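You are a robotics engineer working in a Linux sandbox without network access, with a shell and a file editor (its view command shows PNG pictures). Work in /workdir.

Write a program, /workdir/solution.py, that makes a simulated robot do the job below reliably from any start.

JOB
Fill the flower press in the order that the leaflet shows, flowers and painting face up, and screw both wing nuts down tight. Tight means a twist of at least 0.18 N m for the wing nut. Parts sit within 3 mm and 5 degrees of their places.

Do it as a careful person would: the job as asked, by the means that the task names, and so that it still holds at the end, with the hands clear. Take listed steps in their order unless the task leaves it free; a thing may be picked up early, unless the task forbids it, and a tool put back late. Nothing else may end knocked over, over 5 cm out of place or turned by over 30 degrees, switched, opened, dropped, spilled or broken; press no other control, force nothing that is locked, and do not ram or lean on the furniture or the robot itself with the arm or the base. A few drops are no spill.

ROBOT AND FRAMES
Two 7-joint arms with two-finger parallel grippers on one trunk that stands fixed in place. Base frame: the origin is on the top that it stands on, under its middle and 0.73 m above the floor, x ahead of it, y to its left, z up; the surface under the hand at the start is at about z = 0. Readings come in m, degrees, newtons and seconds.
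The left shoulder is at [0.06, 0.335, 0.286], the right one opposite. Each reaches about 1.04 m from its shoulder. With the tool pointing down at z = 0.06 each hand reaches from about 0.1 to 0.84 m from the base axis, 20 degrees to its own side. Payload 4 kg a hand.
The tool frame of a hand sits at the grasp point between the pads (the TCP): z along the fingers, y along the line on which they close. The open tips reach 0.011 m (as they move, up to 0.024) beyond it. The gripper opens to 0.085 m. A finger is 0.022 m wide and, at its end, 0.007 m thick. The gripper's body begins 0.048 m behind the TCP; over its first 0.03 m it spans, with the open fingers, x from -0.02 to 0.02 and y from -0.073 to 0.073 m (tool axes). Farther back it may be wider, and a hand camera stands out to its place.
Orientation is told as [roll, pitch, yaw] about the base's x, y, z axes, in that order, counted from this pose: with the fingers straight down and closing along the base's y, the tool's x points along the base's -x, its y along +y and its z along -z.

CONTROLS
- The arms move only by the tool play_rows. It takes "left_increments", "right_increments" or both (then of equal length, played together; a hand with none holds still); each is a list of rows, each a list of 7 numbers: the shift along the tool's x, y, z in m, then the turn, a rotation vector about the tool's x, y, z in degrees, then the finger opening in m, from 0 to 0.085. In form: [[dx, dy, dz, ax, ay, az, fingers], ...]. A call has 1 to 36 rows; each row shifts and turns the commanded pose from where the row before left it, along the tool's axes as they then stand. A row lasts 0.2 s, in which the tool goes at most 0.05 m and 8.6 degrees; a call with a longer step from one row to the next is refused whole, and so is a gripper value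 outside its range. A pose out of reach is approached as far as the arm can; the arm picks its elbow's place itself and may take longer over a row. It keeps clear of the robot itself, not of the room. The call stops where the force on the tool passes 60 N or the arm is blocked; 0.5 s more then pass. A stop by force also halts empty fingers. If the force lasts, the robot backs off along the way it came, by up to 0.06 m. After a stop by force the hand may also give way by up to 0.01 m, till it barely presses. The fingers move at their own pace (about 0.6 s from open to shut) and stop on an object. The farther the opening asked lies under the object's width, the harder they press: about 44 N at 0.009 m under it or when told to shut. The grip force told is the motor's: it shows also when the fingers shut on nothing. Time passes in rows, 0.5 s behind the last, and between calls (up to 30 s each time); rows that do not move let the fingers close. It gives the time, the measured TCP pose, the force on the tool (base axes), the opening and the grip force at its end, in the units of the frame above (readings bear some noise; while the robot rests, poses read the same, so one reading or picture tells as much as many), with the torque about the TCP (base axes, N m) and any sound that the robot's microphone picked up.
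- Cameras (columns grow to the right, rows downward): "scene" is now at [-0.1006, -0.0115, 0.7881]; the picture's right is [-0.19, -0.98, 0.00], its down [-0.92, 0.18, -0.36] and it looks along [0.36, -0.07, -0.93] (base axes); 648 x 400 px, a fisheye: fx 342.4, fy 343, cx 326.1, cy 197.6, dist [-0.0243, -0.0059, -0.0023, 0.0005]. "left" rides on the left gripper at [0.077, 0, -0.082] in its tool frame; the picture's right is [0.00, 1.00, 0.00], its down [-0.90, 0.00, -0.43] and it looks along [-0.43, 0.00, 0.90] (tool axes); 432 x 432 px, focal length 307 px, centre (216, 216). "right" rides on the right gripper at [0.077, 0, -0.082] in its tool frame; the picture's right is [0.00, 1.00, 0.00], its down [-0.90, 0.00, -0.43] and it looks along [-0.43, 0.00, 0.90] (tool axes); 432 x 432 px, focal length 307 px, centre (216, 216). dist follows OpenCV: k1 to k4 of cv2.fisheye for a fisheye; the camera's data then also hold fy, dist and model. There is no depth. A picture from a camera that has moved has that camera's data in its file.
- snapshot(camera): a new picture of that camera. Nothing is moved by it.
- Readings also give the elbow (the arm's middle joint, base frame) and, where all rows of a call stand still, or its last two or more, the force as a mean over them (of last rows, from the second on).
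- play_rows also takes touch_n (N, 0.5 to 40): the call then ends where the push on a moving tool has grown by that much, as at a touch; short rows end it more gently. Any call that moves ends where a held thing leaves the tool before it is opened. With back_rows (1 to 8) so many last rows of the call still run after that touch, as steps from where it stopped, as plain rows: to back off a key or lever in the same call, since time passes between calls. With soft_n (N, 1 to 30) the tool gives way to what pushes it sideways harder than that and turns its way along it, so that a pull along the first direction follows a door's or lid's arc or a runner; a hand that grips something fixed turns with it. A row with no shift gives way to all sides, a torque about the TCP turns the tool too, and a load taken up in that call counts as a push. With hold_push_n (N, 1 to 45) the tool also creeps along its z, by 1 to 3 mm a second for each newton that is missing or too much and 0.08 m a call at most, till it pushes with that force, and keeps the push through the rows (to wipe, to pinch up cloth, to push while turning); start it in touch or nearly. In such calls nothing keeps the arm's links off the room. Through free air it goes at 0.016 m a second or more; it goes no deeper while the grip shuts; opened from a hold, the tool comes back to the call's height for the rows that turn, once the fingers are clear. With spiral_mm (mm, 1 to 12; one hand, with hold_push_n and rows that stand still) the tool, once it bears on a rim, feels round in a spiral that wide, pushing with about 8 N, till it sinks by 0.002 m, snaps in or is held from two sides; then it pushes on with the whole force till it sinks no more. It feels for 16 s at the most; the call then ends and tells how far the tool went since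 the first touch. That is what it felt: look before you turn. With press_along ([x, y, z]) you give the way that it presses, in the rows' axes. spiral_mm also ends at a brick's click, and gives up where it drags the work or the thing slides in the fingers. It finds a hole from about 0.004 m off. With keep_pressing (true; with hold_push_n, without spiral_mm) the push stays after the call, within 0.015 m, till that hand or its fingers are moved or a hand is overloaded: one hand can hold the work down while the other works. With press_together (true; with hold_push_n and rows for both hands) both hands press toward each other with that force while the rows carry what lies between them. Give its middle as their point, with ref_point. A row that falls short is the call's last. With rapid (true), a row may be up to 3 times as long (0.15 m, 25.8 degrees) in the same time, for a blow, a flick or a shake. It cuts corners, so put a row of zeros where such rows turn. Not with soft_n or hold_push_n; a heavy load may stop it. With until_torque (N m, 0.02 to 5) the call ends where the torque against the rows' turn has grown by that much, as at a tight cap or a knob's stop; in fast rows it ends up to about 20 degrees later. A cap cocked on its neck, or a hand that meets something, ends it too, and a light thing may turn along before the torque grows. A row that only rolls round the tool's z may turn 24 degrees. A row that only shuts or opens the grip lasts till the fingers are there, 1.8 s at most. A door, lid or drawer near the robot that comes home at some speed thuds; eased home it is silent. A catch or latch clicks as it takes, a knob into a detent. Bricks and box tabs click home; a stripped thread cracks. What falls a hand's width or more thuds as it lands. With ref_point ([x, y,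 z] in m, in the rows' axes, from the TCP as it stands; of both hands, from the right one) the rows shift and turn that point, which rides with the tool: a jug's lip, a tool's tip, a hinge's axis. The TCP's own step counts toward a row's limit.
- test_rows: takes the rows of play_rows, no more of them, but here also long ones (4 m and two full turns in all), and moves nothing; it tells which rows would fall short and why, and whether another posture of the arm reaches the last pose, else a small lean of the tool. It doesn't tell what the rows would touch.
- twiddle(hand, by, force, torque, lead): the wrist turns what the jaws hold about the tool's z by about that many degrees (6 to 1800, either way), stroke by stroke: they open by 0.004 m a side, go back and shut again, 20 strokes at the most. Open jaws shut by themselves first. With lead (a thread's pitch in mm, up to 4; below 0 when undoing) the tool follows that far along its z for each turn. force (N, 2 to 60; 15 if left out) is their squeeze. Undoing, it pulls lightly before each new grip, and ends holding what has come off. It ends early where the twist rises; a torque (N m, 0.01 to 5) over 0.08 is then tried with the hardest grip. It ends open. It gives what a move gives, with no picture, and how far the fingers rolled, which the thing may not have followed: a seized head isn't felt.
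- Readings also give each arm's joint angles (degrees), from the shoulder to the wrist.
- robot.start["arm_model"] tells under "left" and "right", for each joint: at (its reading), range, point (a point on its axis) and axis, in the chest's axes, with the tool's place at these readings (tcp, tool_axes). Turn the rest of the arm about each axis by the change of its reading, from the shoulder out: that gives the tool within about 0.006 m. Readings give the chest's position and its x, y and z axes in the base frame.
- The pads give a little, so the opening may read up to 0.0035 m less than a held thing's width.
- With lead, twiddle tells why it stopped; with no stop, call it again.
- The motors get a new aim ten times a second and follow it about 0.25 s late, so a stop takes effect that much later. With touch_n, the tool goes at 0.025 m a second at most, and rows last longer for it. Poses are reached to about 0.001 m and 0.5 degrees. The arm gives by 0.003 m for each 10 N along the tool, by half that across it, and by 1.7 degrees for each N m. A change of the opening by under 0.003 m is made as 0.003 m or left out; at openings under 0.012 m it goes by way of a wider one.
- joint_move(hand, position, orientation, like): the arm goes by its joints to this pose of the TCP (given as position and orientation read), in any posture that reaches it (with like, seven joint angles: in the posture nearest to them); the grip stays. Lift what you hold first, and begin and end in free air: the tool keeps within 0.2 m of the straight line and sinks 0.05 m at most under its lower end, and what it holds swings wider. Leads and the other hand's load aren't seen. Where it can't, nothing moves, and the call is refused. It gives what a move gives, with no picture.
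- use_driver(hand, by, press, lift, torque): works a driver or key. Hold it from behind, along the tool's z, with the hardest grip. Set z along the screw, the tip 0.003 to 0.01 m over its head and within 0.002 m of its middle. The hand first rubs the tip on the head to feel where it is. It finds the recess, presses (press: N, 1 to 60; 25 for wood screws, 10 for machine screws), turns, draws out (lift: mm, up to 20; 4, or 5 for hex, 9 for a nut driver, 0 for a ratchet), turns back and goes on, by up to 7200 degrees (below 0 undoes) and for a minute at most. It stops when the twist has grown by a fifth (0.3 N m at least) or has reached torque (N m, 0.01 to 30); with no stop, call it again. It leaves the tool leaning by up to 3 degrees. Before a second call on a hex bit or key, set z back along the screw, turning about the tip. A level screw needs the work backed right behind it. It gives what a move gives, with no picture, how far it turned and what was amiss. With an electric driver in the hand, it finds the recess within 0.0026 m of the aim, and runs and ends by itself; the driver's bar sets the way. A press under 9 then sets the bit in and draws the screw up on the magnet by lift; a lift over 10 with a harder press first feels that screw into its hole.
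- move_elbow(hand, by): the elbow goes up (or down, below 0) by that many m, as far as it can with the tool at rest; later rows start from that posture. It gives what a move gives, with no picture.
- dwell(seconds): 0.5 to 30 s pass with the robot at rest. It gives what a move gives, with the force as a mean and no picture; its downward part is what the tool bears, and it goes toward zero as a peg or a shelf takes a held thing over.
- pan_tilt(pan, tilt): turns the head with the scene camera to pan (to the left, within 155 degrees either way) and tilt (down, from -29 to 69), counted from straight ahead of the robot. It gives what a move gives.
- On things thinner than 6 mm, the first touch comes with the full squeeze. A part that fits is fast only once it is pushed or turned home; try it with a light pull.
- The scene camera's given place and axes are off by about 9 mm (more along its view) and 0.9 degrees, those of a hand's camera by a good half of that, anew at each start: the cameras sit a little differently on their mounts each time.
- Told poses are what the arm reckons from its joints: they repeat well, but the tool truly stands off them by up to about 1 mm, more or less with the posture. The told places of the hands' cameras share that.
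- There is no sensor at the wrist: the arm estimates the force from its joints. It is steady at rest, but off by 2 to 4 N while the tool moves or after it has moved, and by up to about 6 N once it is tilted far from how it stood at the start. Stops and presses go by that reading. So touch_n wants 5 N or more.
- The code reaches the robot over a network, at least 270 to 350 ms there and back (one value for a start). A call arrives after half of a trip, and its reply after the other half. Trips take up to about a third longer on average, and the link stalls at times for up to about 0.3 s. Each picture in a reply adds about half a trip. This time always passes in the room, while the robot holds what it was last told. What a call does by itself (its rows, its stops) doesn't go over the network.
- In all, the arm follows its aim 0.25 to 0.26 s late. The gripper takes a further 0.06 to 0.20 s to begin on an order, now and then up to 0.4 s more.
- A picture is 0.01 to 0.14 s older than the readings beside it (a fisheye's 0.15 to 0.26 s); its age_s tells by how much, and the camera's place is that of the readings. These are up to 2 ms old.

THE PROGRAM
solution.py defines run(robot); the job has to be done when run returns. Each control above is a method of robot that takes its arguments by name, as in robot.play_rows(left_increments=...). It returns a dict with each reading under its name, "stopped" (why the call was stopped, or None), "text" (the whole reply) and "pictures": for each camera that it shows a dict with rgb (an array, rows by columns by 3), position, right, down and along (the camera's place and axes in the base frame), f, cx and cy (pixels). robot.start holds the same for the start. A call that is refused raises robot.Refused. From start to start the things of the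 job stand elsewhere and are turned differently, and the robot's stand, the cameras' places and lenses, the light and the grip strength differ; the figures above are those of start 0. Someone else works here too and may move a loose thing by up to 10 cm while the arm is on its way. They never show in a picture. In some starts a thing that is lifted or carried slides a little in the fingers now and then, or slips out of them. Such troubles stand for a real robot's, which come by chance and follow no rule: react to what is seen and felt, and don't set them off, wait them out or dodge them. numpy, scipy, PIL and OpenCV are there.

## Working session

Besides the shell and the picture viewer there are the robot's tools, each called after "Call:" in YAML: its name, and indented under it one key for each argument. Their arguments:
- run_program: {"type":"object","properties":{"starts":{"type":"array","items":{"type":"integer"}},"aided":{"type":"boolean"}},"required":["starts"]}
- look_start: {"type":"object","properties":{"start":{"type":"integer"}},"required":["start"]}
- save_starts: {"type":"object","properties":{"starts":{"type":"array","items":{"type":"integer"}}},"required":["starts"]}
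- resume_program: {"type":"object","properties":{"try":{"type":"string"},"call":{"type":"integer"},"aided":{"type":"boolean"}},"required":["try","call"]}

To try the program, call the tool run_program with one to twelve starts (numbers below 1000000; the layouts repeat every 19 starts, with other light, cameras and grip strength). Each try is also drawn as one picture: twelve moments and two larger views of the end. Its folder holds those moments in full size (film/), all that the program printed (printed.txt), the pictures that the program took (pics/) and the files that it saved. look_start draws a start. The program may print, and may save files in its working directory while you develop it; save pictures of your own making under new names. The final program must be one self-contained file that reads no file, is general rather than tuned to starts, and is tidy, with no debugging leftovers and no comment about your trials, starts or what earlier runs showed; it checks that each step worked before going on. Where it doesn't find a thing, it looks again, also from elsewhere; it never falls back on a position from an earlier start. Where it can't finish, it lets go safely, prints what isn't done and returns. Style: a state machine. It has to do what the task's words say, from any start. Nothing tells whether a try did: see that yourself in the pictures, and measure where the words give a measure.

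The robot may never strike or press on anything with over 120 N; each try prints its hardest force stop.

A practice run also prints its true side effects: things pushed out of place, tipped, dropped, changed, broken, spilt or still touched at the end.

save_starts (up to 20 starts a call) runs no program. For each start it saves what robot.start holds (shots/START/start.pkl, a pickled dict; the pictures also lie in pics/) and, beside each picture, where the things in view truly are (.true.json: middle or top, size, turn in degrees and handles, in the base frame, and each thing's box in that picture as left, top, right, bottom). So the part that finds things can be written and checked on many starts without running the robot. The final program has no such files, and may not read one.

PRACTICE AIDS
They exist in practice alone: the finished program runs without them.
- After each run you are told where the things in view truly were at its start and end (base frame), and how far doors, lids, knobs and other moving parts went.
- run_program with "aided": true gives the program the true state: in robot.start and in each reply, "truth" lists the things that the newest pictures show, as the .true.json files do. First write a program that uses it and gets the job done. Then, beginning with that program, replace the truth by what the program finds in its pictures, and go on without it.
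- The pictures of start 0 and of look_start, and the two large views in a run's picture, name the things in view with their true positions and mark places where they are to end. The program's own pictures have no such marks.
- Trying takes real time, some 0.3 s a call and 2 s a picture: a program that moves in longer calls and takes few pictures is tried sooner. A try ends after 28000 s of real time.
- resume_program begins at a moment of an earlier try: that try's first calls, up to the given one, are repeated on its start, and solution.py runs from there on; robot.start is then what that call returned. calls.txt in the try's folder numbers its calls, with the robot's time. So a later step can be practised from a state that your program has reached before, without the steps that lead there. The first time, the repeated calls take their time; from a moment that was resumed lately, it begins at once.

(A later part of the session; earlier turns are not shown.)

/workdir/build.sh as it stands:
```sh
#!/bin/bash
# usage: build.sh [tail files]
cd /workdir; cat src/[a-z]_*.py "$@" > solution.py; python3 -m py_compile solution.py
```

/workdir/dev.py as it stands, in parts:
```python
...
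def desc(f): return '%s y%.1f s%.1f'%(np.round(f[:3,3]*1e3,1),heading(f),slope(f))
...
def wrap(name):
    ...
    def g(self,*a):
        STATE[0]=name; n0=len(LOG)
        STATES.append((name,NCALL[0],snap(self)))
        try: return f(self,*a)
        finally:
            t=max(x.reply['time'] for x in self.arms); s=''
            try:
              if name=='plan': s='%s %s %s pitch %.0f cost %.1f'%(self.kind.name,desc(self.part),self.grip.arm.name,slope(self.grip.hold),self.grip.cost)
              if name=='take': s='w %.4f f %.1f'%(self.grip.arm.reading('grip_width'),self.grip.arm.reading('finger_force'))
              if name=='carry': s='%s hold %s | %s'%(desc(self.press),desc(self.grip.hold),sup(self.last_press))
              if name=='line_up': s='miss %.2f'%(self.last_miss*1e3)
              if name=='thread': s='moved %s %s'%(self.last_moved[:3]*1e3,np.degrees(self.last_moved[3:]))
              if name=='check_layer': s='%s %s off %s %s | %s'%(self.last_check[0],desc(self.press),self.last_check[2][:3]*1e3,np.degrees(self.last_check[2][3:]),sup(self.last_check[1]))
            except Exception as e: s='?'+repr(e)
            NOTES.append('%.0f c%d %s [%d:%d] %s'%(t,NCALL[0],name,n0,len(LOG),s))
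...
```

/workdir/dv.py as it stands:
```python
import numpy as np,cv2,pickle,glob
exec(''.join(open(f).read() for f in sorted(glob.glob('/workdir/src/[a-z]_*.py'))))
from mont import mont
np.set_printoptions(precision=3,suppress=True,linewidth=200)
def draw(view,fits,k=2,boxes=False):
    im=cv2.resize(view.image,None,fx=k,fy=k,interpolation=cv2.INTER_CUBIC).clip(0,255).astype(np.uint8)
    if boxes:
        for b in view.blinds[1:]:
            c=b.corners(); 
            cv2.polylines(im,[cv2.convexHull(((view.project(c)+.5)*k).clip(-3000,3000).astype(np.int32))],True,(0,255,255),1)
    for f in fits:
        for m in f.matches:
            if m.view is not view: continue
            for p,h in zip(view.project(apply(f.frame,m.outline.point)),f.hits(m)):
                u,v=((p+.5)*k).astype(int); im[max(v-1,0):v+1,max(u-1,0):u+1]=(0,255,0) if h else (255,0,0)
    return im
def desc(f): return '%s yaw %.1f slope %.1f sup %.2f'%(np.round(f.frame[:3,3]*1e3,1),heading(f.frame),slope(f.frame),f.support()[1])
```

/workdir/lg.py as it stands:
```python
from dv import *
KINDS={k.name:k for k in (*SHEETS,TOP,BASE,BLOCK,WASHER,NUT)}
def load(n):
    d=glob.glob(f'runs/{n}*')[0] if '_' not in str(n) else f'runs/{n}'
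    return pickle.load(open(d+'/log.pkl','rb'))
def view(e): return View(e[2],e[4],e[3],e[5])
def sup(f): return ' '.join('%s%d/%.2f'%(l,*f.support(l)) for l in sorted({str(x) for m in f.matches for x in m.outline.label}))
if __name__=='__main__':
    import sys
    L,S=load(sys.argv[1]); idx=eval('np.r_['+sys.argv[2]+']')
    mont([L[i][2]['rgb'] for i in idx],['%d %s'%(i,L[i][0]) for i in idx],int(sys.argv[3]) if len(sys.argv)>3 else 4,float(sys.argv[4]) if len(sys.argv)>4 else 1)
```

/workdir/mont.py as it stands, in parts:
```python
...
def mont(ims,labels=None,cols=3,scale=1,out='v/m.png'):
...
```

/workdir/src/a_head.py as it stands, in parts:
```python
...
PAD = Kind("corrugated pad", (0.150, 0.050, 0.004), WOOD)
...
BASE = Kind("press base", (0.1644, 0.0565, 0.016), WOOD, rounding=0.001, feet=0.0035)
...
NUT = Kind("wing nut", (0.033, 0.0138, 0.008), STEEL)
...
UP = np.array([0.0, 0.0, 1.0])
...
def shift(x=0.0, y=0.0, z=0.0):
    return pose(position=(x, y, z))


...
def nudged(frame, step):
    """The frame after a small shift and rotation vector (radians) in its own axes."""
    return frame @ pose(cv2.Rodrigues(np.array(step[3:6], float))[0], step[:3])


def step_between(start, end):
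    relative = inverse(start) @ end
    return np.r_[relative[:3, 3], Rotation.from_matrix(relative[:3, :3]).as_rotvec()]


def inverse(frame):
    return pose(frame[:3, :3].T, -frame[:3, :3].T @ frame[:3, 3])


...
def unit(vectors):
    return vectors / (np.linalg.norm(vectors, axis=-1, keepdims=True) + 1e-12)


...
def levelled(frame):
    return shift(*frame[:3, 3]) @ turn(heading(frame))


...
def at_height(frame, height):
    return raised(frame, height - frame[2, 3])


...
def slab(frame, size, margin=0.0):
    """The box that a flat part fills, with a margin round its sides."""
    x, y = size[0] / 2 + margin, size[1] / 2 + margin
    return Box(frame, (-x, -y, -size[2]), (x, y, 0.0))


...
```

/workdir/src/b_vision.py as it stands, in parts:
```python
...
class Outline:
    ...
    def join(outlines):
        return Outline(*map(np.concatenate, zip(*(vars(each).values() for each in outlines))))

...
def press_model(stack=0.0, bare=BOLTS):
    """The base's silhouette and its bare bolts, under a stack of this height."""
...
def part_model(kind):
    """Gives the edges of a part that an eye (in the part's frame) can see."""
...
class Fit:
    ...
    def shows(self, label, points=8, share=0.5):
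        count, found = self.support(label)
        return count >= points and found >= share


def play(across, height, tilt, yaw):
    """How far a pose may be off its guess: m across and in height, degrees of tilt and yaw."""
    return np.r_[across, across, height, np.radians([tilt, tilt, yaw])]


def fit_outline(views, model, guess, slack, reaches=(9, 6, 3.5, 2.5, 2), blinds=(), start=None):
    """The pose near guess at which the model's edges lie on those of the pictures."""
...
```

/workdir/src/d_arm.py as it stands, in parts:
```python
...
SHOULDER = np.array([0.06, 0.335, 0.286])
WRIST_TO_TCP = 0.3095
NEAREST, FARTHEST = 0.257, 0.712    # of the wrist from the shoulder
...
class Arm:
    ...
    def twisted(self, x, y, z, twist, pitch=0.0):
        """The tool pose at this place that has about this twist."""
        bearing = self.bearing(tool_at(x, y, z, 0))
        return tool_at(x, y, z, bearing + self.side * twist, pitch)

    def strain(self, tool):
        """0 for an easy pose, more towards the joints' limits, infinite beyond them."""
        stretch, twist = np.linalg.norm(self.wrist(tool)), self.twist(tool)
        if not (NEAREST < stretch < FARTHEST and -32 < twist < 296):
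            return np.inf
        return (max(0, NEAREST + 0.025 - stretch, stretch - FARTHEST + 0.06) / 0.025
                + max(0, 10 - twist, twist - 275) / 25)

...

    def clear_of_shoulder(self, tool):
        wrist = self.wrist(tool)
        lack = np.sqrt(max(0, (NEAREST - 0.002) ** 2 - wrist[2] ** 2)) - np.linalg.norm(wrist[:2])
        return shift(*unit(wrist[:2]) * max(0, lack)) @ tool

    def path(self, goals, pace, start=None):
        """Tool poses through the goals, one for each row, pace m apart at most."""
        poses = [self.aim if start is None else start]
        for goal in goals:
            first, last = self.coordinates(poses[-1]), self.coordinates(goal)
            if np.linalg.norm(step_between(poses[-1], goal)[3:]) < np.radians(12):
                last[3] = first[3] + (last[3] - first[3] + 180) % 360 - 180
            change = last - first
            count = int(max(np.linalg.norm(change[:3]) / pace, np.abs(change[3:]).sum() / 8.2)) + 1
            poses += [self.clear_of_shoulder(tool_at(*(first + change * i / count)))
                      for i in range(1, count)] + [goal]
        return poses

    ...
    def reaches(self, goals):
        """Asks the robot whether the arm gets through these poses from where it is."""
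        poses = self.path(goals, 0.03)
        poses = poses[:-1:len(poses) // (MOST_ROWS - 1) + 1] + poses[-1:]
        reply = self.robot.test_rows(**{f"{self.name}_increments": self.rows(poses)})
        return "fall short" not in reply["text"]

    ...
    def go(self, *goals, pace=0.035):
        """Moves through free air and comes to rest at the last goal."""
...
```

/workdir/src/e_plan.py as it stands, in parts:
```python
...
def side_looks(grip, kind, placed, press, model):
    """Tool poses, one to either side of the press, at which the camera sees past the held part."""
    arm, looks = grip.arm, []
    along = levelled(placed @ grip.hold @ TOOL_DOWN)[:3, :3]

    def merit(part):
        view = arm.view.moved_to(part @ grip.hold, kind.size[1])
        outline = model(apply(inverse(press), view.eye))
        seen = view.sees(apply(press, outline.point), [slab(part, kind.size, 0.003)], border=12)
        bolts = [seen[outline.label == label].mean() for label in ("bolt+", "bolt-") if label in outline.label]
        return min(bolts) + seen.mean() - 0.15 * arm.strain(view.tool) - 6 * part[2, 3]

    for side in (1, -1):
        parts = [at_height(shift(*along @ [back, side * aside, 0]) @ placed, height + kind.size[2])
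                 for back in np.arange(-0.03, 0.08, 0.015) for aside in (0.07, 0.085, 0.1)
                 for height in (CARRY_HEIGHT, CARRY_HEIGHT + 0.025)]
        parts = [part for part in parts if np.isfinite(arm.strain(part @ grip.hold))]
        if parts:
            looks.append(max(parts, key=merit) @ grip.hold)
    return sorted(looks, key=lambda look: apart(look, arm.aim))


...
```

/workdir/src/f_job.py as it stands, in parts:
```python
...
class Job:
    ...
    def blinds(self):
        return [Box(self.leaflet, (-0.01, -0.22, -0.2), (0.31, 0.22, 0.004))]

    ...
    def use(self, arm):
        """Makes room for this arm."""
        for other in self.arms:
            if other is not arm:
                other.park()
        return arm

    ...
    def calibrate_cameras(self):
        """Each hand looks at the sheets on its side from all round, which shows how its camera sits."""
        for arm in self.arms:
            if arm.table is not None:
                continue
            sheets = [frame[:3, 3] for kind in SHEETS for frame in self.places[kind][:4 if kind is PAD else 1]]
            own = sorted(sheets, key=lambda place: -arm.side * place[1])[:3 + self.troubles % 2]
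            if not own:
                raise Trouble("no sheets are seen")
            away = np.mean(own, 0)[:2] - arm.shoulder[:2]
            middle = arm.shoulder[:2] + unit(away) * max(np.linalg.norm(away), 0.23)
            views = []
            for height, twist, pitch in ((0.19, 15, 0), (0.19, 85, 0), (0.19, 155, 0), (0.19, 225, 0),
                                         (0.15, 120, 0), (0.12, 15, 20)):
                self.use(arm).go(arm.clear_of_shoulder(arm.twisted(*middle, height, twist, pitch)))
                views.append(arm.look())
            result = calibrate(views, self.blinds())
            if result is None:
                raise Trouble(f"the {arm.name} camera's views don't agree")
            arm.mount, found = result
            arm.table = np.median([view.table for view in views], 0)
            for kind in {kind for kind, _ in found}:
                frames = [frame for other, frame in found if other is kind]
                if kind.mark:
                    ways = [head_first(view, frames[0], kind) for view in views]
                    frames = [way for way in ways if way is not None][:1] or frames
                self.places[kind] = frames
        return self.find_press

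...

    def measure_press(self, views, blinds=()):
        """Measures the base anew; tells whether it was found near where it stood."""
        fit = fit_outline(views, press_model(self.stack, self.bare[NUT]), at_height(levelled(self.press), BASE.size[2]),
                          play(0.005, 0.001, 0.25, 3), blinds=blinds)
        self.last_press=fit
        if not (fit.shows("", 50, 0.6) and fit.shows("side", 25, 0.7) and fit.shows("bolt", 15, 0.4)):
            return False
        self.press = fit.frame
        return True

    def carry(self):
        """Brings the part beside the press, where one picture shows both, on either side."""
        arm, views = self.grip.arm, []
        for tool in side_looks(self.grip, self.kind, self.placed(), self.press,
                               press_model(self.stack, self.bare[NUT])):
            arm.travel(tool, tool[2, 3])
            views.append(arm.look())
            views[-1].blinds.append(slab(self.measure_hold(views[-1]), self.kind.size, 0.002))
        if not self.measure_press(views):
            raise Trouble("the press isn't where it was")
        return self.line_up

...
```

View /workdir/v/m.png

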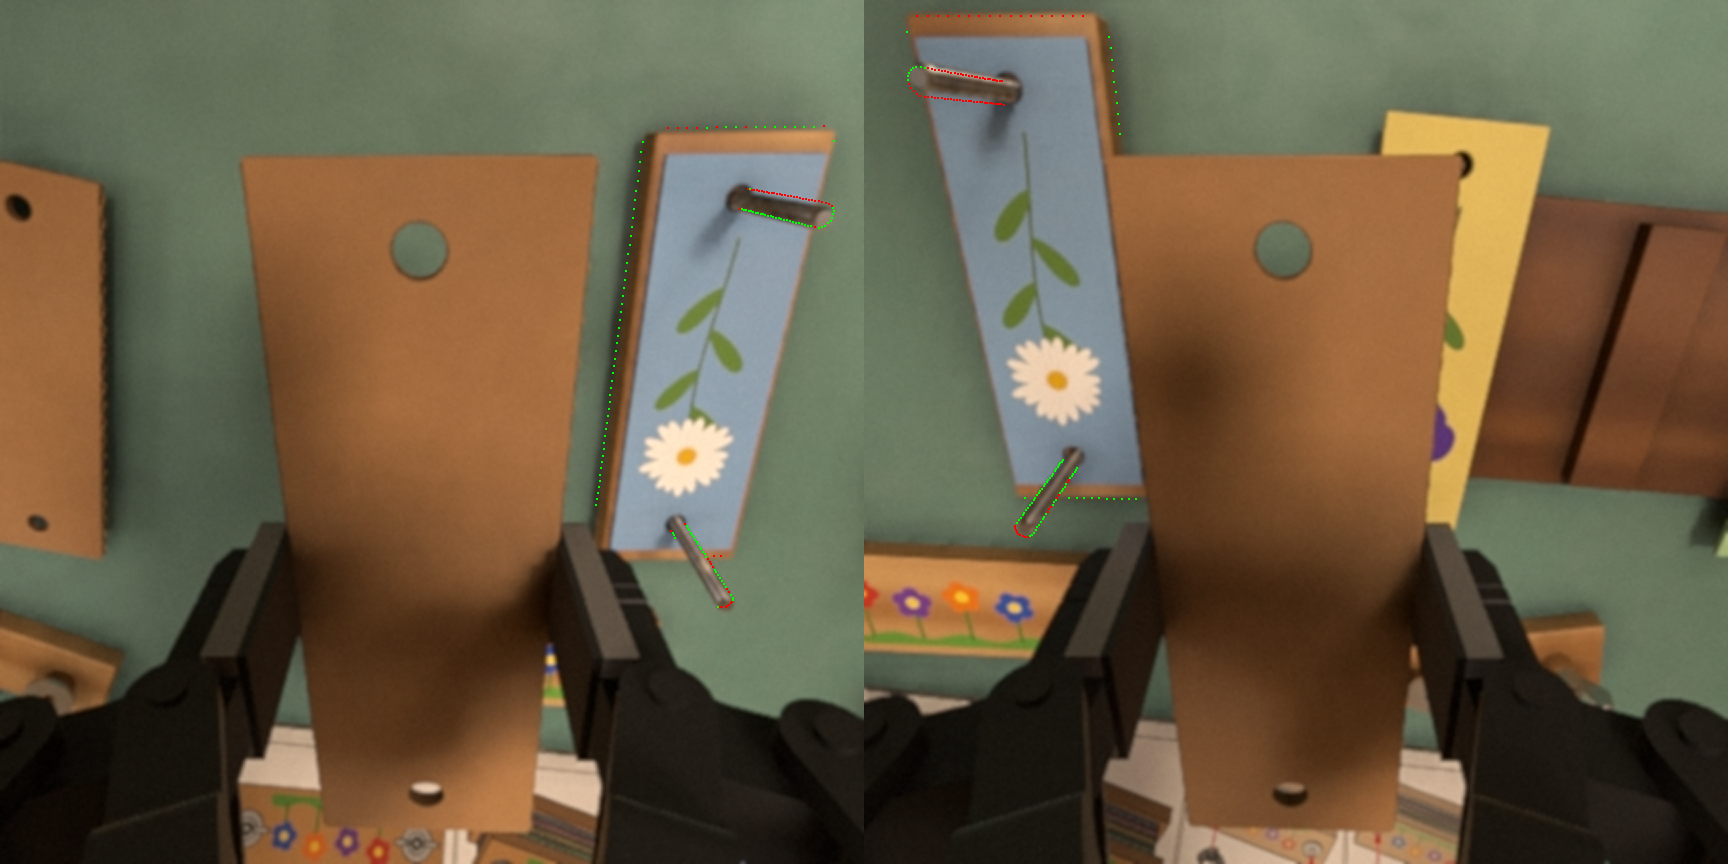

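```bash
cd /workdir; grep carry runs/008_start8/notes.txt | cut -c1-200; cat > t19.py <<'E'
from lg import *
for r in ('008_start8','011_start8','011_start1'):
    L,S=load(r)
    for arm in ('left','right'):
        m=[e[4] for e in L if e[1]==arm][-1]; print(r,arm,m[:3]*1e3,np.degrees(m[3:6]),m[6]*100,[e[2]['f'] for e in L if e[1]==arm][0])
    idx=[i for i,e in enumerate(L) if e[0]=='carry']
    for i in idx[::2][:2]:
        if i+1 not in idx: continue
        e=L[i+1][6]; vs=[view(x) for x in L[i:i+2]]; k=KINDS[e['steps'][0]]
        for v in vs: v.blinds.append(slab(v.tool@inverse(e['grip'][1]),k.size,.002))
        for sl in (play(.005,.001,.25,3),play(.005,.01,3,3)):
            f=fit_outline(vs,press_model(e['stack']),at_height(levelled(e['press']),.016),sl,(9,6,3.5,2.5,2,2,2))
            print('  ',L[i][1],desc(f),sup(f))
E
python3 t19.py; grep -n "joint angles" runs/011_start8/replies.txt | awk -F: '{print $2 $3}' | uniq | tail -50 | paste - - 
```

```text
120 c51 carry [16:18] [279.3 -12.2  16. ] y9.7 s0.1 hold [ 2.5  0.1 15.4] y-179.9 s8.2 | bolt+146/0.92 bolt-146/0.80 end+12/1.00 end-34/0.74 side+96/0.99 side-60/0.98
165 c76 carry [24:26] [280.5 -11.5  16.5] y9.2 s0.3 hold [-0.  -0.4 13.5] y180.0 s2.5 | bolt+138/0.80 bolt-138/0.53 end+17/0.41 end-21/0.71 side+63/0.98 side-11/0.91
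212 c105 carry [34:36] [279.4 -12.   15.5] y9.3 s0.1 hold [ 5.5  0.3 14.9] y179.5 s15.8 | bolt+126/0.78 bolt-126/0.68 end+7/1.00 end-30/0.60 side+48/1.00 side-50/0.98
259 c131 carry [42:44] [280.7 -11.3  16.6] y9.3 s0.1 hold [-0.1  0.2 14.3] y-179.9 s0.3 | bolt+118/0.73 bolt-107/0.51 end+1/1.00 end-34/0.50 side+10/1.00 side-53/0.96
008_start8 left [-5.242 -1.387  0.785] [ 0.157 -0.66   0.332] 0.10426192327473609 307.4
008_start8 right [ 1.891 -0.324  0.68 ] [-0.034 -0.122  0.124] 0.23568086324824497 307.4
   left [279.3 -12.2  16. ] yaw 9.7 slope 0.1 sup 0.89 bolt+146/0.92 bolt-146/0.78 end+12/1.00 end-34/0.74 side+96/1.00 side-60/0.98
   left [279.3 -12.2  16. ] yaw 9.7 slope 0.1 sup 0.90 bolt+146/0.93 bolt-146/0.79 end+12/1.00 end-34/0.71 side+96/1.00 side-60/0.98
   right [280.5 -11.5  16.5] yaw 9.3 slope 0.3 sup 0.71 bolt+138/0.80 bolt-138/0.52 end+19/0.42 end-22/0.68 side+63/0.98 side-11/1.00
   right [280.6 -11.5  16.5] yaw 9.3 slope 0.6 sup 0.69 bolt+138/0.82 bolt-138/0.45 end+18/0.44 end-30/0.57 side+63/1.00 side-11/0.91
011_start8 left [-5.037 -2.361  0.347] [-0.027 -0.724  0.503] 0.26321354115698814 307.4
011_start8 right [ 2.341 -0.959  0.624] [-0.159 -0.235  0.12 ] 0.2914626387817668 307.4
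   left [278.6 -12.4  15.9] yaw 9.4 slope 0.0 sup 0.72 bolt+146/0.86 bolt-146/0.43 end+12/0.08 end-34/0.41 side+96/0.99 side-60/0.98
   left [278.8 -12.4  16. ] yaw 9.4 slope 0.2 sup 0.68 bolt+146/0.84 bolt-146/0.40 end+12/0.33 end-34/0.06 side+97/0.98 side-60/0.93
   right [280.4 -12.   15.3] yaw 9.5 slope 0.2 sup 0.57 bolt+112/0.70 bolt-138/0.33 end+13/0.85 end-34/0.29 side+11/1.00 side-49/0.98
   right [280.6 -11.9  15. ] yaw 9.4 slope 0.6 sup 0.60 bolt+112/0.71 bolt-138/0.35 end+13/0.85 end-34/0.47 side+11/1.00 side-49/0.98
011_start1 left [-1.139 -4.476 -1.759] [-0.413 -0.126 -0.115] 0.24167979199819453 307.4
011_start1 right [ 6.267  0.791 13.29 ] [0.319 0.101 0.11 ] 0.2499741407564539 307.4
   left [208.6 277.7  15.7] yaw 23.1 slope 0.2 sup 0.88 bolt+146/0.86 bolt-146/0.73 end+32/1.00 end-24/1.00 side+100/0.99 side-102/0.95
   left [208.6 277.7  15.7] yaw 23.1 slope 0.3 sup 0.89 bolt+146/0.87 bolt-146/0.75 end+32/1.00 end-24/1.00 side+100/0.99 side-102/0.95
left_joint angles [-0.8, 19.4, -32.8, 130.5, 9.0, 39.9, 137.3]	right_joint angles [-62.4, 16.0, -19.6, 97.7, 5.7, 67.4, 134.8]
left_joint angles [7.3, 30.5, -24.6, 135.1, 18.8, 24.6, 128.4]	right_joint angles [-62.4, 16.0, -19.6, 97.7, 5.8, 67.4, 134.8]
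left_joint angles [9.5, 33.2, -21.8, 135.7, 21.0, 21.0, 126.7]	right_joint angles [-62.4, 16.0, -19.6, 97.7, 5.8, 67.4, 134.8]
left_joint angles [9.5, 33.2, -21.8, 135.8, 21.1, 21.0, 126.7]	right_joint angles [-62.4, 16.0, -19.6, 97.7, 5.8, 67.4, 134.8]
left_joint angles [8.3, 32.0, -23.3, 135.4, 20.2, 22.7, 127.3]	right_joint angles [-62.4, 16.0, -19.6, 97.7, 5.8, 67.4, 134.8]
left_joint angles [17.5, 27.8, -31.4, 115.1, 10.2, 45.7, 116.5]	right_joint angles [-62.4, 16.0, -19.6, 97.7, 5.7, 67.4, 134.8]
left_joint angles [35.1, 40.8, -28.6, 83.6, 12.3, 62.8, 106.3]	right_joint angles [-62.4, 16.0, -19.6, 97.7, 5.7, 67.4, 134.8]
left_joint angles [30.7, 36.0, -29.5, 108.8, 13.4, 41.6, 104.6]	right_joint angles [-62.3, 16.0, -19.6, 97.7, 5.8, 67.4, 134.8]
left_joint angles [30.7, 36.6, -29.5, 107.9, 13.3, 42.7, 104.7]	right_joint angles [-62.3, 16.0, -19.6, 97.7, 5.8, 67.4, 134.8]
left_joint angles [30.9, 36.2, -29.4, 108.3, 13.6, 42.3, 104.2]	right_joint angles [-62.3, 16.0, -19.6, 97.7, 5.8, 67.4, 134.8]
left_joint angles [30.6, 36.5, -29.7, 108.0, 13.4, 42.7, 104.6]	right_joint angles [-62.3, 16.0, -19.6, 97.7, 5.8, 67.4, 134.8]
left_joint angles [31.0, 37.8, -29.1, 108.4, 14.1, 41.1, 104.2]	right_joint angles [-62.3, 16.0, -19.6, 97.7, 5.8, 67.4, 134.8]
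left_joint angles [33.4, 41.7, -25.7, 110.0, 15.4, 35.2, 103.8]	right_joint angles [-62.3, 16.0, -19.6, 97.7, 5.8, 67.4, 134.8]
left_joint angles [33.4, 41.7, -25.7, 110.0, 15.4, 35.2, 103.8]	right_joint angles [-62.3, 16.0, -19.6, 97.7, 5.8, 67.4, 134.8]
left_joint angles [28.9, 32.3, -31.7, 105.5, 10.8, 49.1, 106.1]	right_joint angles [-62.3, 16.0, -19.6, 97.7, 5.8, 67.4, 134.8]
left_joint angles [-37.5, 14.7, 12.8, 99.0, -3.6, 66.7, 144.7]	right_joint angles [-62.3, 16.0, -19.6, 97.7, 5.8, 67.4, 134.8]
left_joint angles [-37.4, 14.7, 12.7, 98.5, -3.6, 67.2, 144.5]	right_joint angles [-62.3, 16.0, -19.6, 97.7, 5.8, 67.4, 134.8]
left_joint angles [-37.4, 14.7, 12.7, 98.5, -3.6, 67.2, 144.5]	right_joint angles [-70.3, 28.7, -19.6, 103.1, -6.7, 68.2, 142.2]
left_joint angles [-37.4, 14.7, 12.7, 98.5, -3.6, 67.2, 144.5]	right_joint angles [-30.6, 16.5, 4.1, 129.4, -2.5, 34.0, 32.8]
left_joint angles [-37.4, 14.7, 12.7, 98.5, -3.6, 67.2, 144.5]	right_joint angles [-32.4, 27.9, 2.5, 133.7, -4.3, 18.4, 34.8]
left_joint angles [-37.4, 14.7, 12.7, 98.5, -3.6, 67.2, 144.5]	right_joint angles [-32.7, 30.7, 1.9, 134.3, -4.6, 14.9, 35.0]
left_joint angles [-37.4, 14.7, 12.7, 98.5, -3.6, 67.2, 144.5]	right_joint angles [-32.6, 30.9, 1.9, 134.2, -4.7, 14.9, 34.9]
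left_joint angles [-37.4, 14.7, 12.7, 98.5, -3.6, 67.2, 144.5]	right_joint angles [-32.4, 29.4, 2.2, 133.9, -4.5, 16.6, 34.7]
left_joint angles [-37.4, 14.7, 12.7, 98.5, -3.6, 67.2, 144.5]	right_joint angles [6.1, 21.8, -46.9, 122.0, 22.6, 44.7, 122.0]
left_joint angles [-37.4, 14.7, 12.7, 98.5, -3.6, 67.2, 144.5]	right_joint angles [34.5, 38.0, -41.2, 94.6, 28.6, 58.4, 104.7]
```

```bash
cd /workdir; cat > rj.py <<'E'
import sys,re
txt=open(f'runs/{sys.argv[1]}/replies.txt').read(); h=sys.argv[2]
lo=int(sys.argv[3]) if len(sys.argv)>3 else 0; hi=int(sys.argv[4]) if len(sys.argv)>4 else 1e9
keys=sys.argv[5].split(',') if len(sys.argv)>5 else ['position','orientation','joint angles','elbow']
for blk in txt.split('#')[1:]:
    ls=blk.split('\n'); n=int(ls[0].split()[0])
    if not lo<=n<=hi or (h not in ls[0]): continue
    d=dict(l.split(': ',1) for l in ls[1:] if ': ' in l)
    ex=[l[:150] for l in ls[1:] if l and not re.match(r'(left|right)_|time|chest|head pan|(left|right) joints allow',l)]
    print(ls[0].replace("play_rows","").replace(f"'{h}_increments'",'n')[:90],d.get('time',''),*[d.get(f'{h}_{k}','').replace(', ',' ') for k in keys],*ex)
E
python3 rj.py 011_start1 right
```

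```text
3 read_leaflet  {n: 21} 22.1 [0.3291 -0.6205 0.2598] [-0.1 0.2 -86.8] [-14.8 17.2 42.8 99.4 -12.5 68.6 154.1] [0.1818 -0.37 0.6869]
19 calibrate_cameras  {n: 18} 69.5 [0.2043 -0.0896 0.1894] [0.1 -0.1 44.5] [42.2 6.5 -17.9 124.6 2.5 49.1 162.8] [0.097 -0.3041 0.7042]
21 calibrate_cameras  {n: 11} 73.0 [0.2042 -0.0905 0.1901] [0.0 -0.1 -25.2] [47.2 6.1 -12.7 124.7 1.9 49.4 93.8] [0.094 -0.3018 0.7041]
23 calibrate_cameras  {n: 11} 76.6 [0.2042 -0.0907 0.1897] [0.1 -0.1 -95.4] [51.9 6.0 -7.5 124.8 1.2 49.3 24.4] [0.091 -0.2992 0.704]
25 calibrate_cameras  {n: 11} 80.2 [0.2038 -0.0897 0.1899] [0.0 0.0 -165.4] [61.4 5.6 2.7 125.1 -0.3 49.3 -43.9] [0.0849 -0.296 0.705]
27 calibrate_cameras  {n: 15} 84.5 [0.204 -0.0911 0.1494] [-0.1 -0.3 -60.4] [50.8 11.0 -9.4 129.0 3.1 40.3 57.3] [0.1151 -0.272 0.6988]
29 calibrate_cameras  {n: 18} 89.5 [0.203 -0.0901 0.1206] [0.2 20.0 44.7] [32.3 31.2 -31.5 114.6 11.2 58.2 154.6] [0.2451 -0.2209 0.6481]
31 find_press  {n: 25} 102.3 [0.3302 -0.6212 0.2611] [-0.1 0.0 -86.6] [-32.1 14.9 19.5 98.6 -5.3 67.4 146.3] [0.15 -0.3929 0.6919]
81 plan test_rows {n: 22}      every row is in reach
82 approach  {n: 19} 182.6 [0.1889 -0.0799 0.1179] [0.0 8.2 162.2] [-55.6 -38.8 -97.6 131.3 -44.4 47.6 -31.2] [-0.102 -0.1162 0.61]
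84 take  {n: 4} 184.7 [0.19 -0.0802 0.0506] [0.1 8.1 162.7] [-68.8 -42.0 -116.9 135.8 -59.0 34.3 -20.3] [-0.057 -0.069 0.5949]
85 take  {n: 5, 'touch_n': 6.0} 186.5 [0.1903 -0.0807 0.034] [0.1 8.1 162.8] [-71.5 -43.9 -120.7 136.6 -64.6 32.1 -15.7] [-0.0481 -0.0549 0.5849]
86 take  {n: 2} 188.7 [0.1902 -0.0806 0.0341] [0.1 8.1 162.8] [-71.5 -43.8 -120.7 136.6 -64.6 32.1 -15.6] [-0.0482 -0.0551 0.5861]
87 take  {n: 4} 190.3 [0.1901 -0.081 0.0424] [0.1 8.1 162.8] [-70.1 -42.9 -118.7 136.3 -61.9 33.2 -17.8] [-0.053 -0.0619 0.5899]
88 carry  {n: 14} 194.4 [0.2122 0.186 0.1472] [0.1 8.0 -156.8] [-75.8 -45.8 -126.7 85.7 -34.8 60.5 -23.0] [-0.0299 -0.0382 0.575]
90 carry  {n: 7} 196.7 [0.1709 0.2817 0.1322] [0.0 8.0 -156.9] [-80.3 -53.3 -137.8 65.4 -29.0 66.7 -38.8] [-0.014 0.002 0.5341] right hand out of reach, approached as far as the arm can: row 4 (row 4: the arm would meet the other arm; short by 0.033 m and 0.0 degrees)
91 carry  {n: 4} 197.7 [0.1709 0.2814 0.1324] [0.1 8.1 -156.9] [-80.2 -53.3 -137.8 65.4 -28.9 66.8 -38.8] [-0.014 0.002 0.5341] right hand out of reach, approached as far as the arm can: row 1 (row 1: the arm would meet the other arm; short by 0.034 m and 0.0 degrees)
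```

```bash
cd /workdir; cat > t19.py <<'E'
from lg import *
import sys
for r in sys.argv[1:]:
    L,S=load(r)
    idx=[i for i,e in enumerate(L) if e[0]=='carry']
    for i in idx[::2]:
        if i+1 not in idx: continue
        e=L[i+1][6]; vs=[view(x) for x in L[i:i+2]]; k=KINDS[e['steps'][0]]
        for v in vs: v.blinds.append(slab(v.tool@inverse(e['grip'][1]),k.size,.002))
        for w in (vs,vs[:1],vs[1:]):
            f=fit_outline(w,press_model(e['stack']),at_height(levelled(e['press']),.016),play(.005,.001 if len(w)==2 else .002,.25,3))
            print(r,L[i][1],len(w),desc(f),sup(f))
E
python3 t19.py 008_start8 011_start8 011_start1
```

```text
008_start8 left 2 [279.3 -12.2  16. ] yaw 9.7 slope 0.1 sup 0.90 bolt+146/0.92 bolt-146/0.80 end+12/1.00 end-34/0.74 side+96/0.99 side-60/0.98
008_start8 left 1 [279.  -12.4  15.8] yaw 9.8 slope 0.1 sup 0.97 bolt+73/0.99 bolt-73/0.92 end+1/1.00 end-17/1.00 side+48/1.00 side-49/1.00
008_start8 left 1 [279.6 -12.   15.7] yaw 9.9 slope 0.2 sup 0.94 bolt+73/0.89 bolt-73/0.92 end+11/1.00 end-17/1.00 side+49/1.00 side-11/1.00
008_start8 right 2 [280.5 -11.5  16.5] yaw 9.2 slope 0.3 sup 0.72 bolt+138/0.80 bolt-138/0.54 end+18/0.39 end-20/0.75 side+63/0.98 side-11/0.91
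008_start8 right 1 [280.7 -11.5  16.4] yaw 9.6 slope 0.3 sup 0.85 bolt+69/0.78 bolt-69/0.80 end+8/1.00 end-17/1.00 side+53/1.00 side-10/0.60
008_start8 right 1 [279.7 -11.7  15. ] yaw 9.7 slope 0.1 sup 0.87 bolt+69/0.94 bolt-69/0.75 end+10/1.00 side+11/1.00 side-1/1.00
008_start8 left 2 [279.4 -12.   15.5] yaw 9.3 slope 0.1 sup 0.79 bolt+126/0.78 bolt-126/0.68 end+7/1.00 end-30/0.60 side+48/1.00 side-50/0.98
008_start8 left 1 [278.9 -11.9  15.7] yaw 9.6 slope 0.2 sup 0.86 bolt+63/0.92 bolt-63/0.67 end+3/1.00 end-14/1.00 side+48/1.00
008_start8 left 1 [279.7 -11.9  15.6] yaw 9.5 slope 0.1 sup 0.89 bolt+63/0.78 bolt-63/0.87 end+4/1.00 end-16/1.00 side-50/1.00
008_start8 right 2 [280.7 -11.3  16.6] yaw 9.3 slope 0.1 sup 0.68 bolt+118/0.73 bolt-107/0.51 end+1/1.00 end-34/0.50 side+10/1.00 side-53/0.96
008_start8 right 1 [280.7 -11.2  16.5] yaw 9.4 slope 0.1 sup 0.96 bolt+59/0.93 bolt-48/0.98 end+1/1.00 end-17/1.00 side-52/0.96
008_start8 right 1 [279.2 -11.5  15.6] yaw 9.5 slope 0.1 sup 0.92 bolt+59/0.93 bolt-59/0.90 side+11/1.00 side-1/1.00
011_start8 left 2 [278.8 -12.4  16. ] yaw 9.4 slope 0.1 sup 0.70 bolt+146/0.86 bolt-146/0.40 end+12/0.25 end-34/0.24 side+96/0.98 side-60/0.97
011_start8 left 1 [278.3 -12.5  15.6] yaw 9.6 slope 0.1 sup 0.97 bolt+73/0.97 bolt-73/0.90 end+1/1.00 end-17/1.00 side+48/1.00 side-49/1.00
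011_start8 left 1 [279.6 -11.9  15.4] yaw 9.7 slope 0.1 sup 0.95 bolt+73/0.92 bolt-73/0.92 end+11/1.00 end-17/1.00 side+49/1.00 side-11/1.00
011_start8 right 2 [280.4 -12.   15.4] yaw 9.5 slope 0.2 sup 0.58 bolt+112/0.72 bolt-138/0.33 end+13/0.85 end-34/0.29 side+11/1.00 side-49/1.00
011_start8 right 1 [280.9 -11.9  15.8] yaw 9.8 slope 0.1 sup 0.81 bolt+41/0.85 bolt-69/0.64 end+2/1.00 end-17/1.00 side+1/1.00 side-47/0.94
011_start8 right 1 [279.5 -11.8  15.4] yaw 9.7 slope 0.1 sup 0.87 bolt+69/0.96 bolt-69/0.71 end+10/1.00 end-17/1.00 side+10/1.00 side-1/1.00
011_start1 left 2 [208.6 277.7  15.7] yaw 23.1 slope 0.2 sup 0.88 bolt+146/0.86 bolt-146/0.73 end+32/1.00 end-24/1.00 side+100/0.99 side-102/0.96
011_start1 left 1 [208.6 277.4  15. ] yaw 23.0 slope 0.0 sup 0.90 bolt+73/0.90 bolt-73/0.73 end+15/1.00 end-12/1.00 side+51/0.98 side-49/1.00
011_start1 left 1 [208.8 277.5  16.3] yaw 23.1 slope 0.1 sup 0.90 bolt+73/0.89 bolt-73/0.77 end+17/1.00 end-12/1.00 side+49/1.00 side-53/0.92
```

```bash
cd /workdir; cat > ed.py <<'E'
A,B,CA,C,CL,D,P,J=['/workdir/src/'+n+'.py' for n in 'a_head b_vision c_calib c_find c_leaflet d_arm e_plan f_job'.split()]
def sub(f,a,b,n=1):
    s=open(f).read(); assert s.count(a)>=1,(f,a); open(f,'w').write(s.replace(a,b,n))
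def between(f,a,b,new):
    s=open(f).read(); i=s.index(a); j=s.index(b,i) if b else len(s); open(f,'w').write(s[:i]+new+s[j:])
E
python3 - <<'E'
from ed import *
between(D,'    def clear_of_shoulder','    def path','''    def clear_of_shoulder(self, tool):
        """The pose, pushed outwards till the elbow needn't fold too far or tip over the shoulder."""
        wrist = self.wrist(tool)
        room = max(0, (NEAREST - 0.002) ** 2 - wrist[2] ** 2, 0.365 ** 2 - (wrist[2] - UPPER_ARM) ** 2)
        return shift(*unit(wrist[:2]) * max(0, np.sqrt(room) - np.linalg.norm(wrist[:2]))) @ tool

''')
sub(D,"WRIST_TO_TCP = 0.3095","UPPER_ARM, WRIST_TO_TCP = 0.42, 0.3095")
sub(D,'''        if not (NEAREST < stretch < FARTHEST and -32 < twist < 296):
''','''        if not (NEAREST < stretch < FARTHEST and -32 < twist < 296
                and np.linalg.norm(self.wrist(tool) - UPPER_ARM * UP) > 0.35):
''')
sub(P,'''        if parts:
            looks.append(max(parts, key=merit) @ grip.hold)
''','''        best = [part @ grip.hold for part in sorted(parts, key=merit, reverse=True)[:12:3]]
        looks += itertools.islice((tool for tool in best if arm.reaches([tool])), 1)
''')
between(J,'    def measure_press','    def carry','''    def measure_press(self, views):
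        """Measures the base anew; tells whether it was found near where it stood."""
        guess = at_height(levelled(self.press), BASE.size[2])
        fits = [fit_outline([view], press_model(self.stack, self.bare[NUT]), guess, play(0.005, 0.002, 0.25, 3))
                for view in views]
        self.last_press=fits
        frames = [fit.frame for fit in fits
                  if fit.shows("", 50, 0.7) and fit.shows("side", 8, 0.7) and fit.shows("bolt", 15, 0.5)]
        if frames:
            self.press = nudged(frames[0], step_between(frames[0], frames[-1]) / 2)
        return bool(frames)

''')
sub(J,'''            for height, twist, pitch in ((0.19, 15, 0), (0.19, 85, 0), (0.19, 155, 0), (0.19, 225, 0),
                                         (0.15, 120, 0), (0.12, 15, 20)):
                self.use(arm).go(arm.clear_of_shoulder(arm.twisted(*middle, height, twist, pitch)))
''','''            for aside, height, twist, pitch in ((0.06, 0.18, 15, 0), (-0.06, 0.18, 85, 0), (0.06, 0.18, 155, 0),
                                                (-0.06, 0.18, 225, 0), (0.06, 0.15, 120, 0), (-0.06, 0.12, 15, 20)):
                tool = arm.twisted(middle[0], middle[1] + arm.side * aside, height, twist, pitch)
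                self.use(arm).go(arm.clear_of_shoulder(tool))
''')
sub('dev.py',"sup(self.last_press))","' || '.join(desc(f.frame)+' '+sup(f) for f in self.last_press))")
E
./build.sh dev.py
```

```text
(no output)
```

Call:
run_program:
  starts: [8,1]

```text
start 8: the program ran to its end; ended at 348 s after 194 calls; force stops 0; side effects: press pad1 is still touched; picture: runs/012_start8/film.png
truly, at the start (base frame, m): flower press base middle [0.279, -0.013, 0.034], turned 10.0 degrees; daisy blotter middle [0.27, 0.2, 0.018], turned 5.0 degrees; corrugated pad middle [0.32, -0.254, 0.018], turned -3.0 degrees; fern blotter middle [0.256, 0.359, 0.018], turned 5.0 degrees; corrugated pad middle [0.316, -0.334, 0.018], turned -3.0 degrees; pansy blotter middle [0.277, 0.12, 0.018], turned 5.0 degrees; corrugated pad middle [0.311, -0.414, 0.018], turned -3.0 degrees; poppy blotter middle [0.263, 0.28, 0.018], turned 5.0 degrees; corrugated pad middle [0.306, -0.494, 0.018], turned -3.0 degrees; painted top board middle [0.435, -0.064, 0.006], turned 97.0 degrees; steel washer middle [0.435, 0.166, 0.022], turned 109.0 degrees; steel washer middle [0.481, -0.262, 0.022], turned 72.0 degrees; wing nut middle [0.416, 0.223, 0.03], turned 109.0 degrees; wing nut middle [0.463, -0.319, 0.03], turned 72.0 degrees; peg block middle [0.426, 0.194, 0.013], turned -71.0 degrees; peg block middle [0.472, -0.291, 0.013], turned -108.0 degrees
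truly, at the end (base frame, m): flower press base middle [0.279, -0.012, 0.034], turned 10.0 degrees; corrugated pad middle [0.32, -0.254, 0.018], turned -3.0 degrees; corrugated pad middle [0.279, -0.012, 0.061], turned -170.0 degrees; pansy blotter middle [0.279, -0.013, 0.031], turned 10.0 degrees; corrugated pad middle [0.279, -0.012, 0.028], turned -170.0 degrees; poppy blotter middle [0.263, 0.28, 0.018], turned 5.0 degrees; painted top board middle [0.435, -0.064, 0.006], turned 97.0 degrees; drying rest middle [0.267, 0.24, 0.008], turned -85.0 degrees; peg block middle [0.426, 0.194, 0.013], turned -71.0 degrees; leaflet middle [0.596, 0.022, 0.133], turned -88.0 degrees; teal painting smock middle [0.499, 0.783, 0.024], its own corners (two of the hem, then the upper outer ends) [[0.512, 0.879, 0.005], [0.587, 0.697, 0.003], [0.523, 0.74, 0.008], [0.444, 0.778, 0.003]], the middle of its top edge [0.564, 0.807, 0.001], 20% lying open; peg block middle [0.472, -0.291, 0.013], turned -108.0 degrees; drying rest middle [0.313, -0.374, 0.008], turned -93.0 degrees
thread: the corrugated pad can't be made out in the fingers

start 1: the program ran to its end; ended at 174 s after 79 calls; force stops 0; side effects: none; picture: runs/012_start1/film.png
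truly, at the start (base frame, m): flower press base middle [0.209, 0.277, 0.034], turned -157.0 degrees; daisy blotter middle [0.259, 0.472, 0.018], turned 15.0 degrees; corrugated pad middle [0.241, 0.071, 0.018], turned -18.0 degrees; fern blotter middle [0.219, 0.627, 0.018], turned 15.0 degrees; corrugated pad middle [0.216, -0.005, 0.018], turned -18.0 degrees; pansy blotter middle [0.279, 0.395, 0.018], turned 15.0 degrees; corrugated pad middle [0.192, -0.081, 0.018], turned -18.0 degrees; poppy blotter middle [0.239, 0.55, 0.018], turned 15.0 degrees; corrugated pad middle [0.168, -0.157, 0.018], turned -18.0 degrees; painted top board middle [0.425, 0.205, 0.006], turned 98.0 degrees; steel washer middle [0.451, 0.398, 0.022], turned 88.0 degrees; steel washer middle [0.44, -0.032, 0.022], turned 67.0 degrees; wing nut middle [0.454, 0.458, 0.03], turned 88.0 degrees; wing nut middle [0.417, -0.088, 0.03], turned 67.0 degrees; peg block middle [0.428, -0.06, 0.013], turned -113.0 degrees; drying rest middle [0.204, -0.043, 0.008], turned -108.0 degrees
truly, at the end (base frame, m): flower press base middle [0.209, 0.277, 0.034], turned -157.0 degrees; daisy blotter middle [0.21, 0.278, 0.018], turned 23.0 degrees; corrugated pad middle [0.241, 0.071, 0.018], turned -18.0 degrees; fern blotter middle [0.219, 0.627, 0.018], turned 15.0 degrees; corrugated pad middle [0.216, -0.005, 0.018], turned -18.0 degrees; pansy blotter middle [0.279, 0.395, 0.018], turned 15.0 degrees; corrugated pad middle [0.192, -0.081, 0.018], turned -18.0 degrees; poppy blotter middle [0.239, 0.55, 0.018], turned 15.0 degrees; corrugated pad middle [0.168, -0.157, 0.018], turned -18.0 degrees; painted top board middle [0.425, 0.205, 0.006], turned 98.0 degrees; wing nut middle [0.417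, -0.088, 0.03], turned 67.0 degrees; picture card middle [0.348, -0.6, 0.055], turned -90.0 degrees; picture card middle [0.398, -0.6, 0.055], turned -90.0 degrees; picture card middle [0.348, -0.52, 0.055], turned -90.0 degrees; picture card middle [0.398, -0.52, 0.055], turned -90.0 degrees; card rack middle [0.373, -0.56, 0.015], turned -90.0 degrees
approach: row 10 steps farther than a row can; nothing moved
```

```bash
cd /workdir; grep -v 'find_part\|approach\|lay_down' runs/012_start8/notes.txt | sed 's/bolt/b/g; s/side/s/g; s/end/e/g' | cut -c1-260; python3 - <<'E'
from lg import *
L,S=load('012_start8')
ims=[]
for x in L[-3:]:
    v=view(x); e=x[6]
    f=fit_outline([v],part_model(PAD),v.tool@inverse(e['grip'][1]),play(0.004, 0.003, 5, 2), (7, 4, 2.5, 2))
    print(desc(f),sup(f)); ims.append(draw(v,[f]))
mont(ims,['']*3,3,.66)
E
```

```text
8 c4 read_leaflet [0:0] 
74 c29 calibrate_cameras [0:12] 
87 c35 find_press [12:14] 
100 c41 plan [15:15] daisy blotter [270.9 201.2  20.6] y5.0 s0.0 left pitch 8 cost 0.5
112 c47 take [16:16] w 0.0500 f 17.3
118 c53 carry [16:18] [279.1 -12.5  16. ] y10.1 s0.2 hold [ 3.1 -0.3 15.3] y-180.0 s7.9 | [279.3 -12.7  15.8] y10.2 s0.2 b+73/1.00 b-73/0.95 e+1/1.00 e-17/1.00 s+48/1.00 s-49/1.00 || [279.  -12.3  16.3] y10.1 s0.2 b+73/0.99 b-73/0.90 e+11/1.00 e-17/1.00 s+48/1
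121 c55 line_up [18:19] miss 0.19
123 c57 thread [19:20] moved [ 0.   -0.04  0.07] [ 0.35 -0.05  0.  ]
130 c61 check_layer [20:21] 0 [279.1 -12.5  16. ] y10.1 s0.2 off [-0.02  0.72 -0.13] [ 0.   -0.    0.04] | e+12/1.00 e-15/1.00 s+48/0.98 s-48/1.00
140 c67 plan [22:22] corrugated pad [ 307.8 -495.1   20.9] y176.9 s0.1 right pitch 0 cost 1.1
153 c73 take [23:23] w 0.0500 f 18.0
163 c79 carry [23:25] [280.  -11.9  16.4] y10.4 s0.2 hold [ 0.5 -0.2 14. ] y179.8 s2.5 | [279.8 -11.9  16.9] y10.5 s0.4 b+69/0.70 b-69/0.74 e+8/1.00 e-17/1.00 s+53/1.00 s-11/0.64 || [280.2 -11.8  15.9] y10.3 s0.1 b+69/0.91 b-69/0.58 e+11/0.91 s+10/1.00 s-1/1.0
168 c83 line_up [25:27] miss 0.46
170 c85 thread [27:28] moved [0.03 0.01 0.07] [-0.24  0.01  0.03]
177 c89 check_layer [28:29] 0 [280.  -11.9  16.4] y10.4 s0.2 off [0.83 0.93 0.04] [-0.   -0.   -0.17] | e+12/1.00 e-15/1.00 s+48/0.19 s-48/1.00
187 c95 plan [30:30] fern blotter [255.9 359.8  19.6] y4.8 s0.0 left pitch 16 cost 1.4
199 c101 take [31:31] w 0.0500 f 17.9
207 c107 carry [31:33] [279.1 -11.9  15.8] y10.0 s0.2 hold [ 5.9  0.5 15.1] y179.5 s15.9 | [279.5 -12.1  15.7] y10.1 s0.3 b+63/0.84 b-63/0.73 e+3/1.00 e-14/1.00 s+48/1.00 || [278.8 -11.8  15.8] y9.9 s0.1 b+63/0.73 b-63/0.89 e+13/1.00 e-16/1.00 s-50/1.00
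210 c109 line_up [33:34] miss 0.41
212 c111 thread [34:35] moved [0.02 0.02 0.13] [ 0.02 -0.08  0.04]
218 c115 check_layer [35:36] 0 [279.1 -11.9  15.8] y10.0 s0.2 off [-0.15 -0.35  0.18] [-0.   -0.01  0.32] | e+12/1.00 e-15/1.00 s+48/1.00 s-48/1.00
227 c120 plan [37:37] corrugated pad [ 312.7 -415.    20.8] y176.8 s0.1 right pitch 0 cost 1.4
241 c126 take [38:38] w 0.0500 f 17.7
251 c132 carry [38:40] [280.  -11.7  16.4] y10.3 s0.1 hold [ 0.6  0.1 14.7] y179.6 s1.1 | [279.8 -11.6  16.1] y10.4 s0.2 b+59/0.83 b-59/0.81 e-17/1.00 s+1/1.00 s-11/0.55 || [280.  -11.7  16.4] y10.3 s0.1 b+59/0.98 b-59/0.85 e-17/0.94 s+10/1.00 s-1/0.00
263 c141 line_up [40:44] miss 0.74
265 c143 thread [44:45] moved [-0.05  0.    0.09] [ 0.06 -0.08  0.03]
271 c147 check_layer [45:46] 0 [280.  -11.7  16.4] y10.3 s0.1 off [0.01 0.29 0.11] [-0.    0.02  0.32] | e+12/1.00 e-15/0.93 s+48/0.75 s-48/0.96
283 c153 plan [47:47] pansy blotter [277.5 121.5  20.3] y5.1 s0.0 left pitch 8 cost 0.5
295 c159 take [48:48] w 0.0500 f 17.8
301 c165 carry [48:50] [279.1 -12.   15.9] y10.1 s0.2 hold [ 2.6  0.4 15.7] y179.8 s8.2 | [279.3 -11.9  15.9] y10.1 s0.1 b+53/0.91 b-53/0.91 e-17/1.00 s+47/1.00 || [278.9 -12.1  16. ] y10.0 s0.3 b+53/0.66 b-53/0.75 e-17/1.00 s-11/0.91
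304 c167 line_up [50:51] miss 0.32
306 c169 thread [51:52] moved [0.08 0.04 0.04] [-0.25  0.04  0.02]
312 c173 check_layer [52:53] 0 [279.1 -12.   15.9] y10.1 s0.2 off [-0.34 -0.64  0.01] [-0.    0.04  0.25] | e+12/1.00 e-15/1.00 s+48/1.00 s-48/1.00
321 c178 plan [54:54] corrugated pad [ 317.2 -334.8   20.8] y176.8 s0.1 right pitch 8 cost 0.9
333 c184 take [55:55] w 0.0500 f 17.9
343 c190 carry [55:57] [280.1 -10.8  16.2] y10.3 s0.0 hold [-4.1 -0.4 14.8] y0.0 s8.6 | [280.1 -10.8  16.1] y10.2 s0.1 b+49/0.96 b-49/0.94 e+17/1.00 s-51/1.00 || [280.1 -10.9  16.4] y10.5 s0.1 b+49/0.92 b-49/0.84 e+17/1.00 s+52/0.96
346 c192 line_up [57:58] miss 0.19
348 c194 thread [58:59] moved [0.08 0.04 0.04] [-0.25  0.04  0.02]
348 c194 recover [59:59] 
[232.5  80.7 133.4] yaw 10.2 slope 0.7 sup 0.96 end+15/0.93 hole+24/1.00 hole-15/1.00 side+35/0.89 side-36/1.00
[280.2 -10.7  75. ] yaw 10.3 slope 0.2 sup 0.94 end+15/1.00 hole+24/1.00 hole-16/1.00 side+35/0.94 side-36/0.83
[280.3 -10.3  63.6] yaw 10.3 slope 1.0 sup 0.92 end+15/0.53 hole+24/1.00 hole-15/0.93 side+35/0.97 side-36/0.97
```

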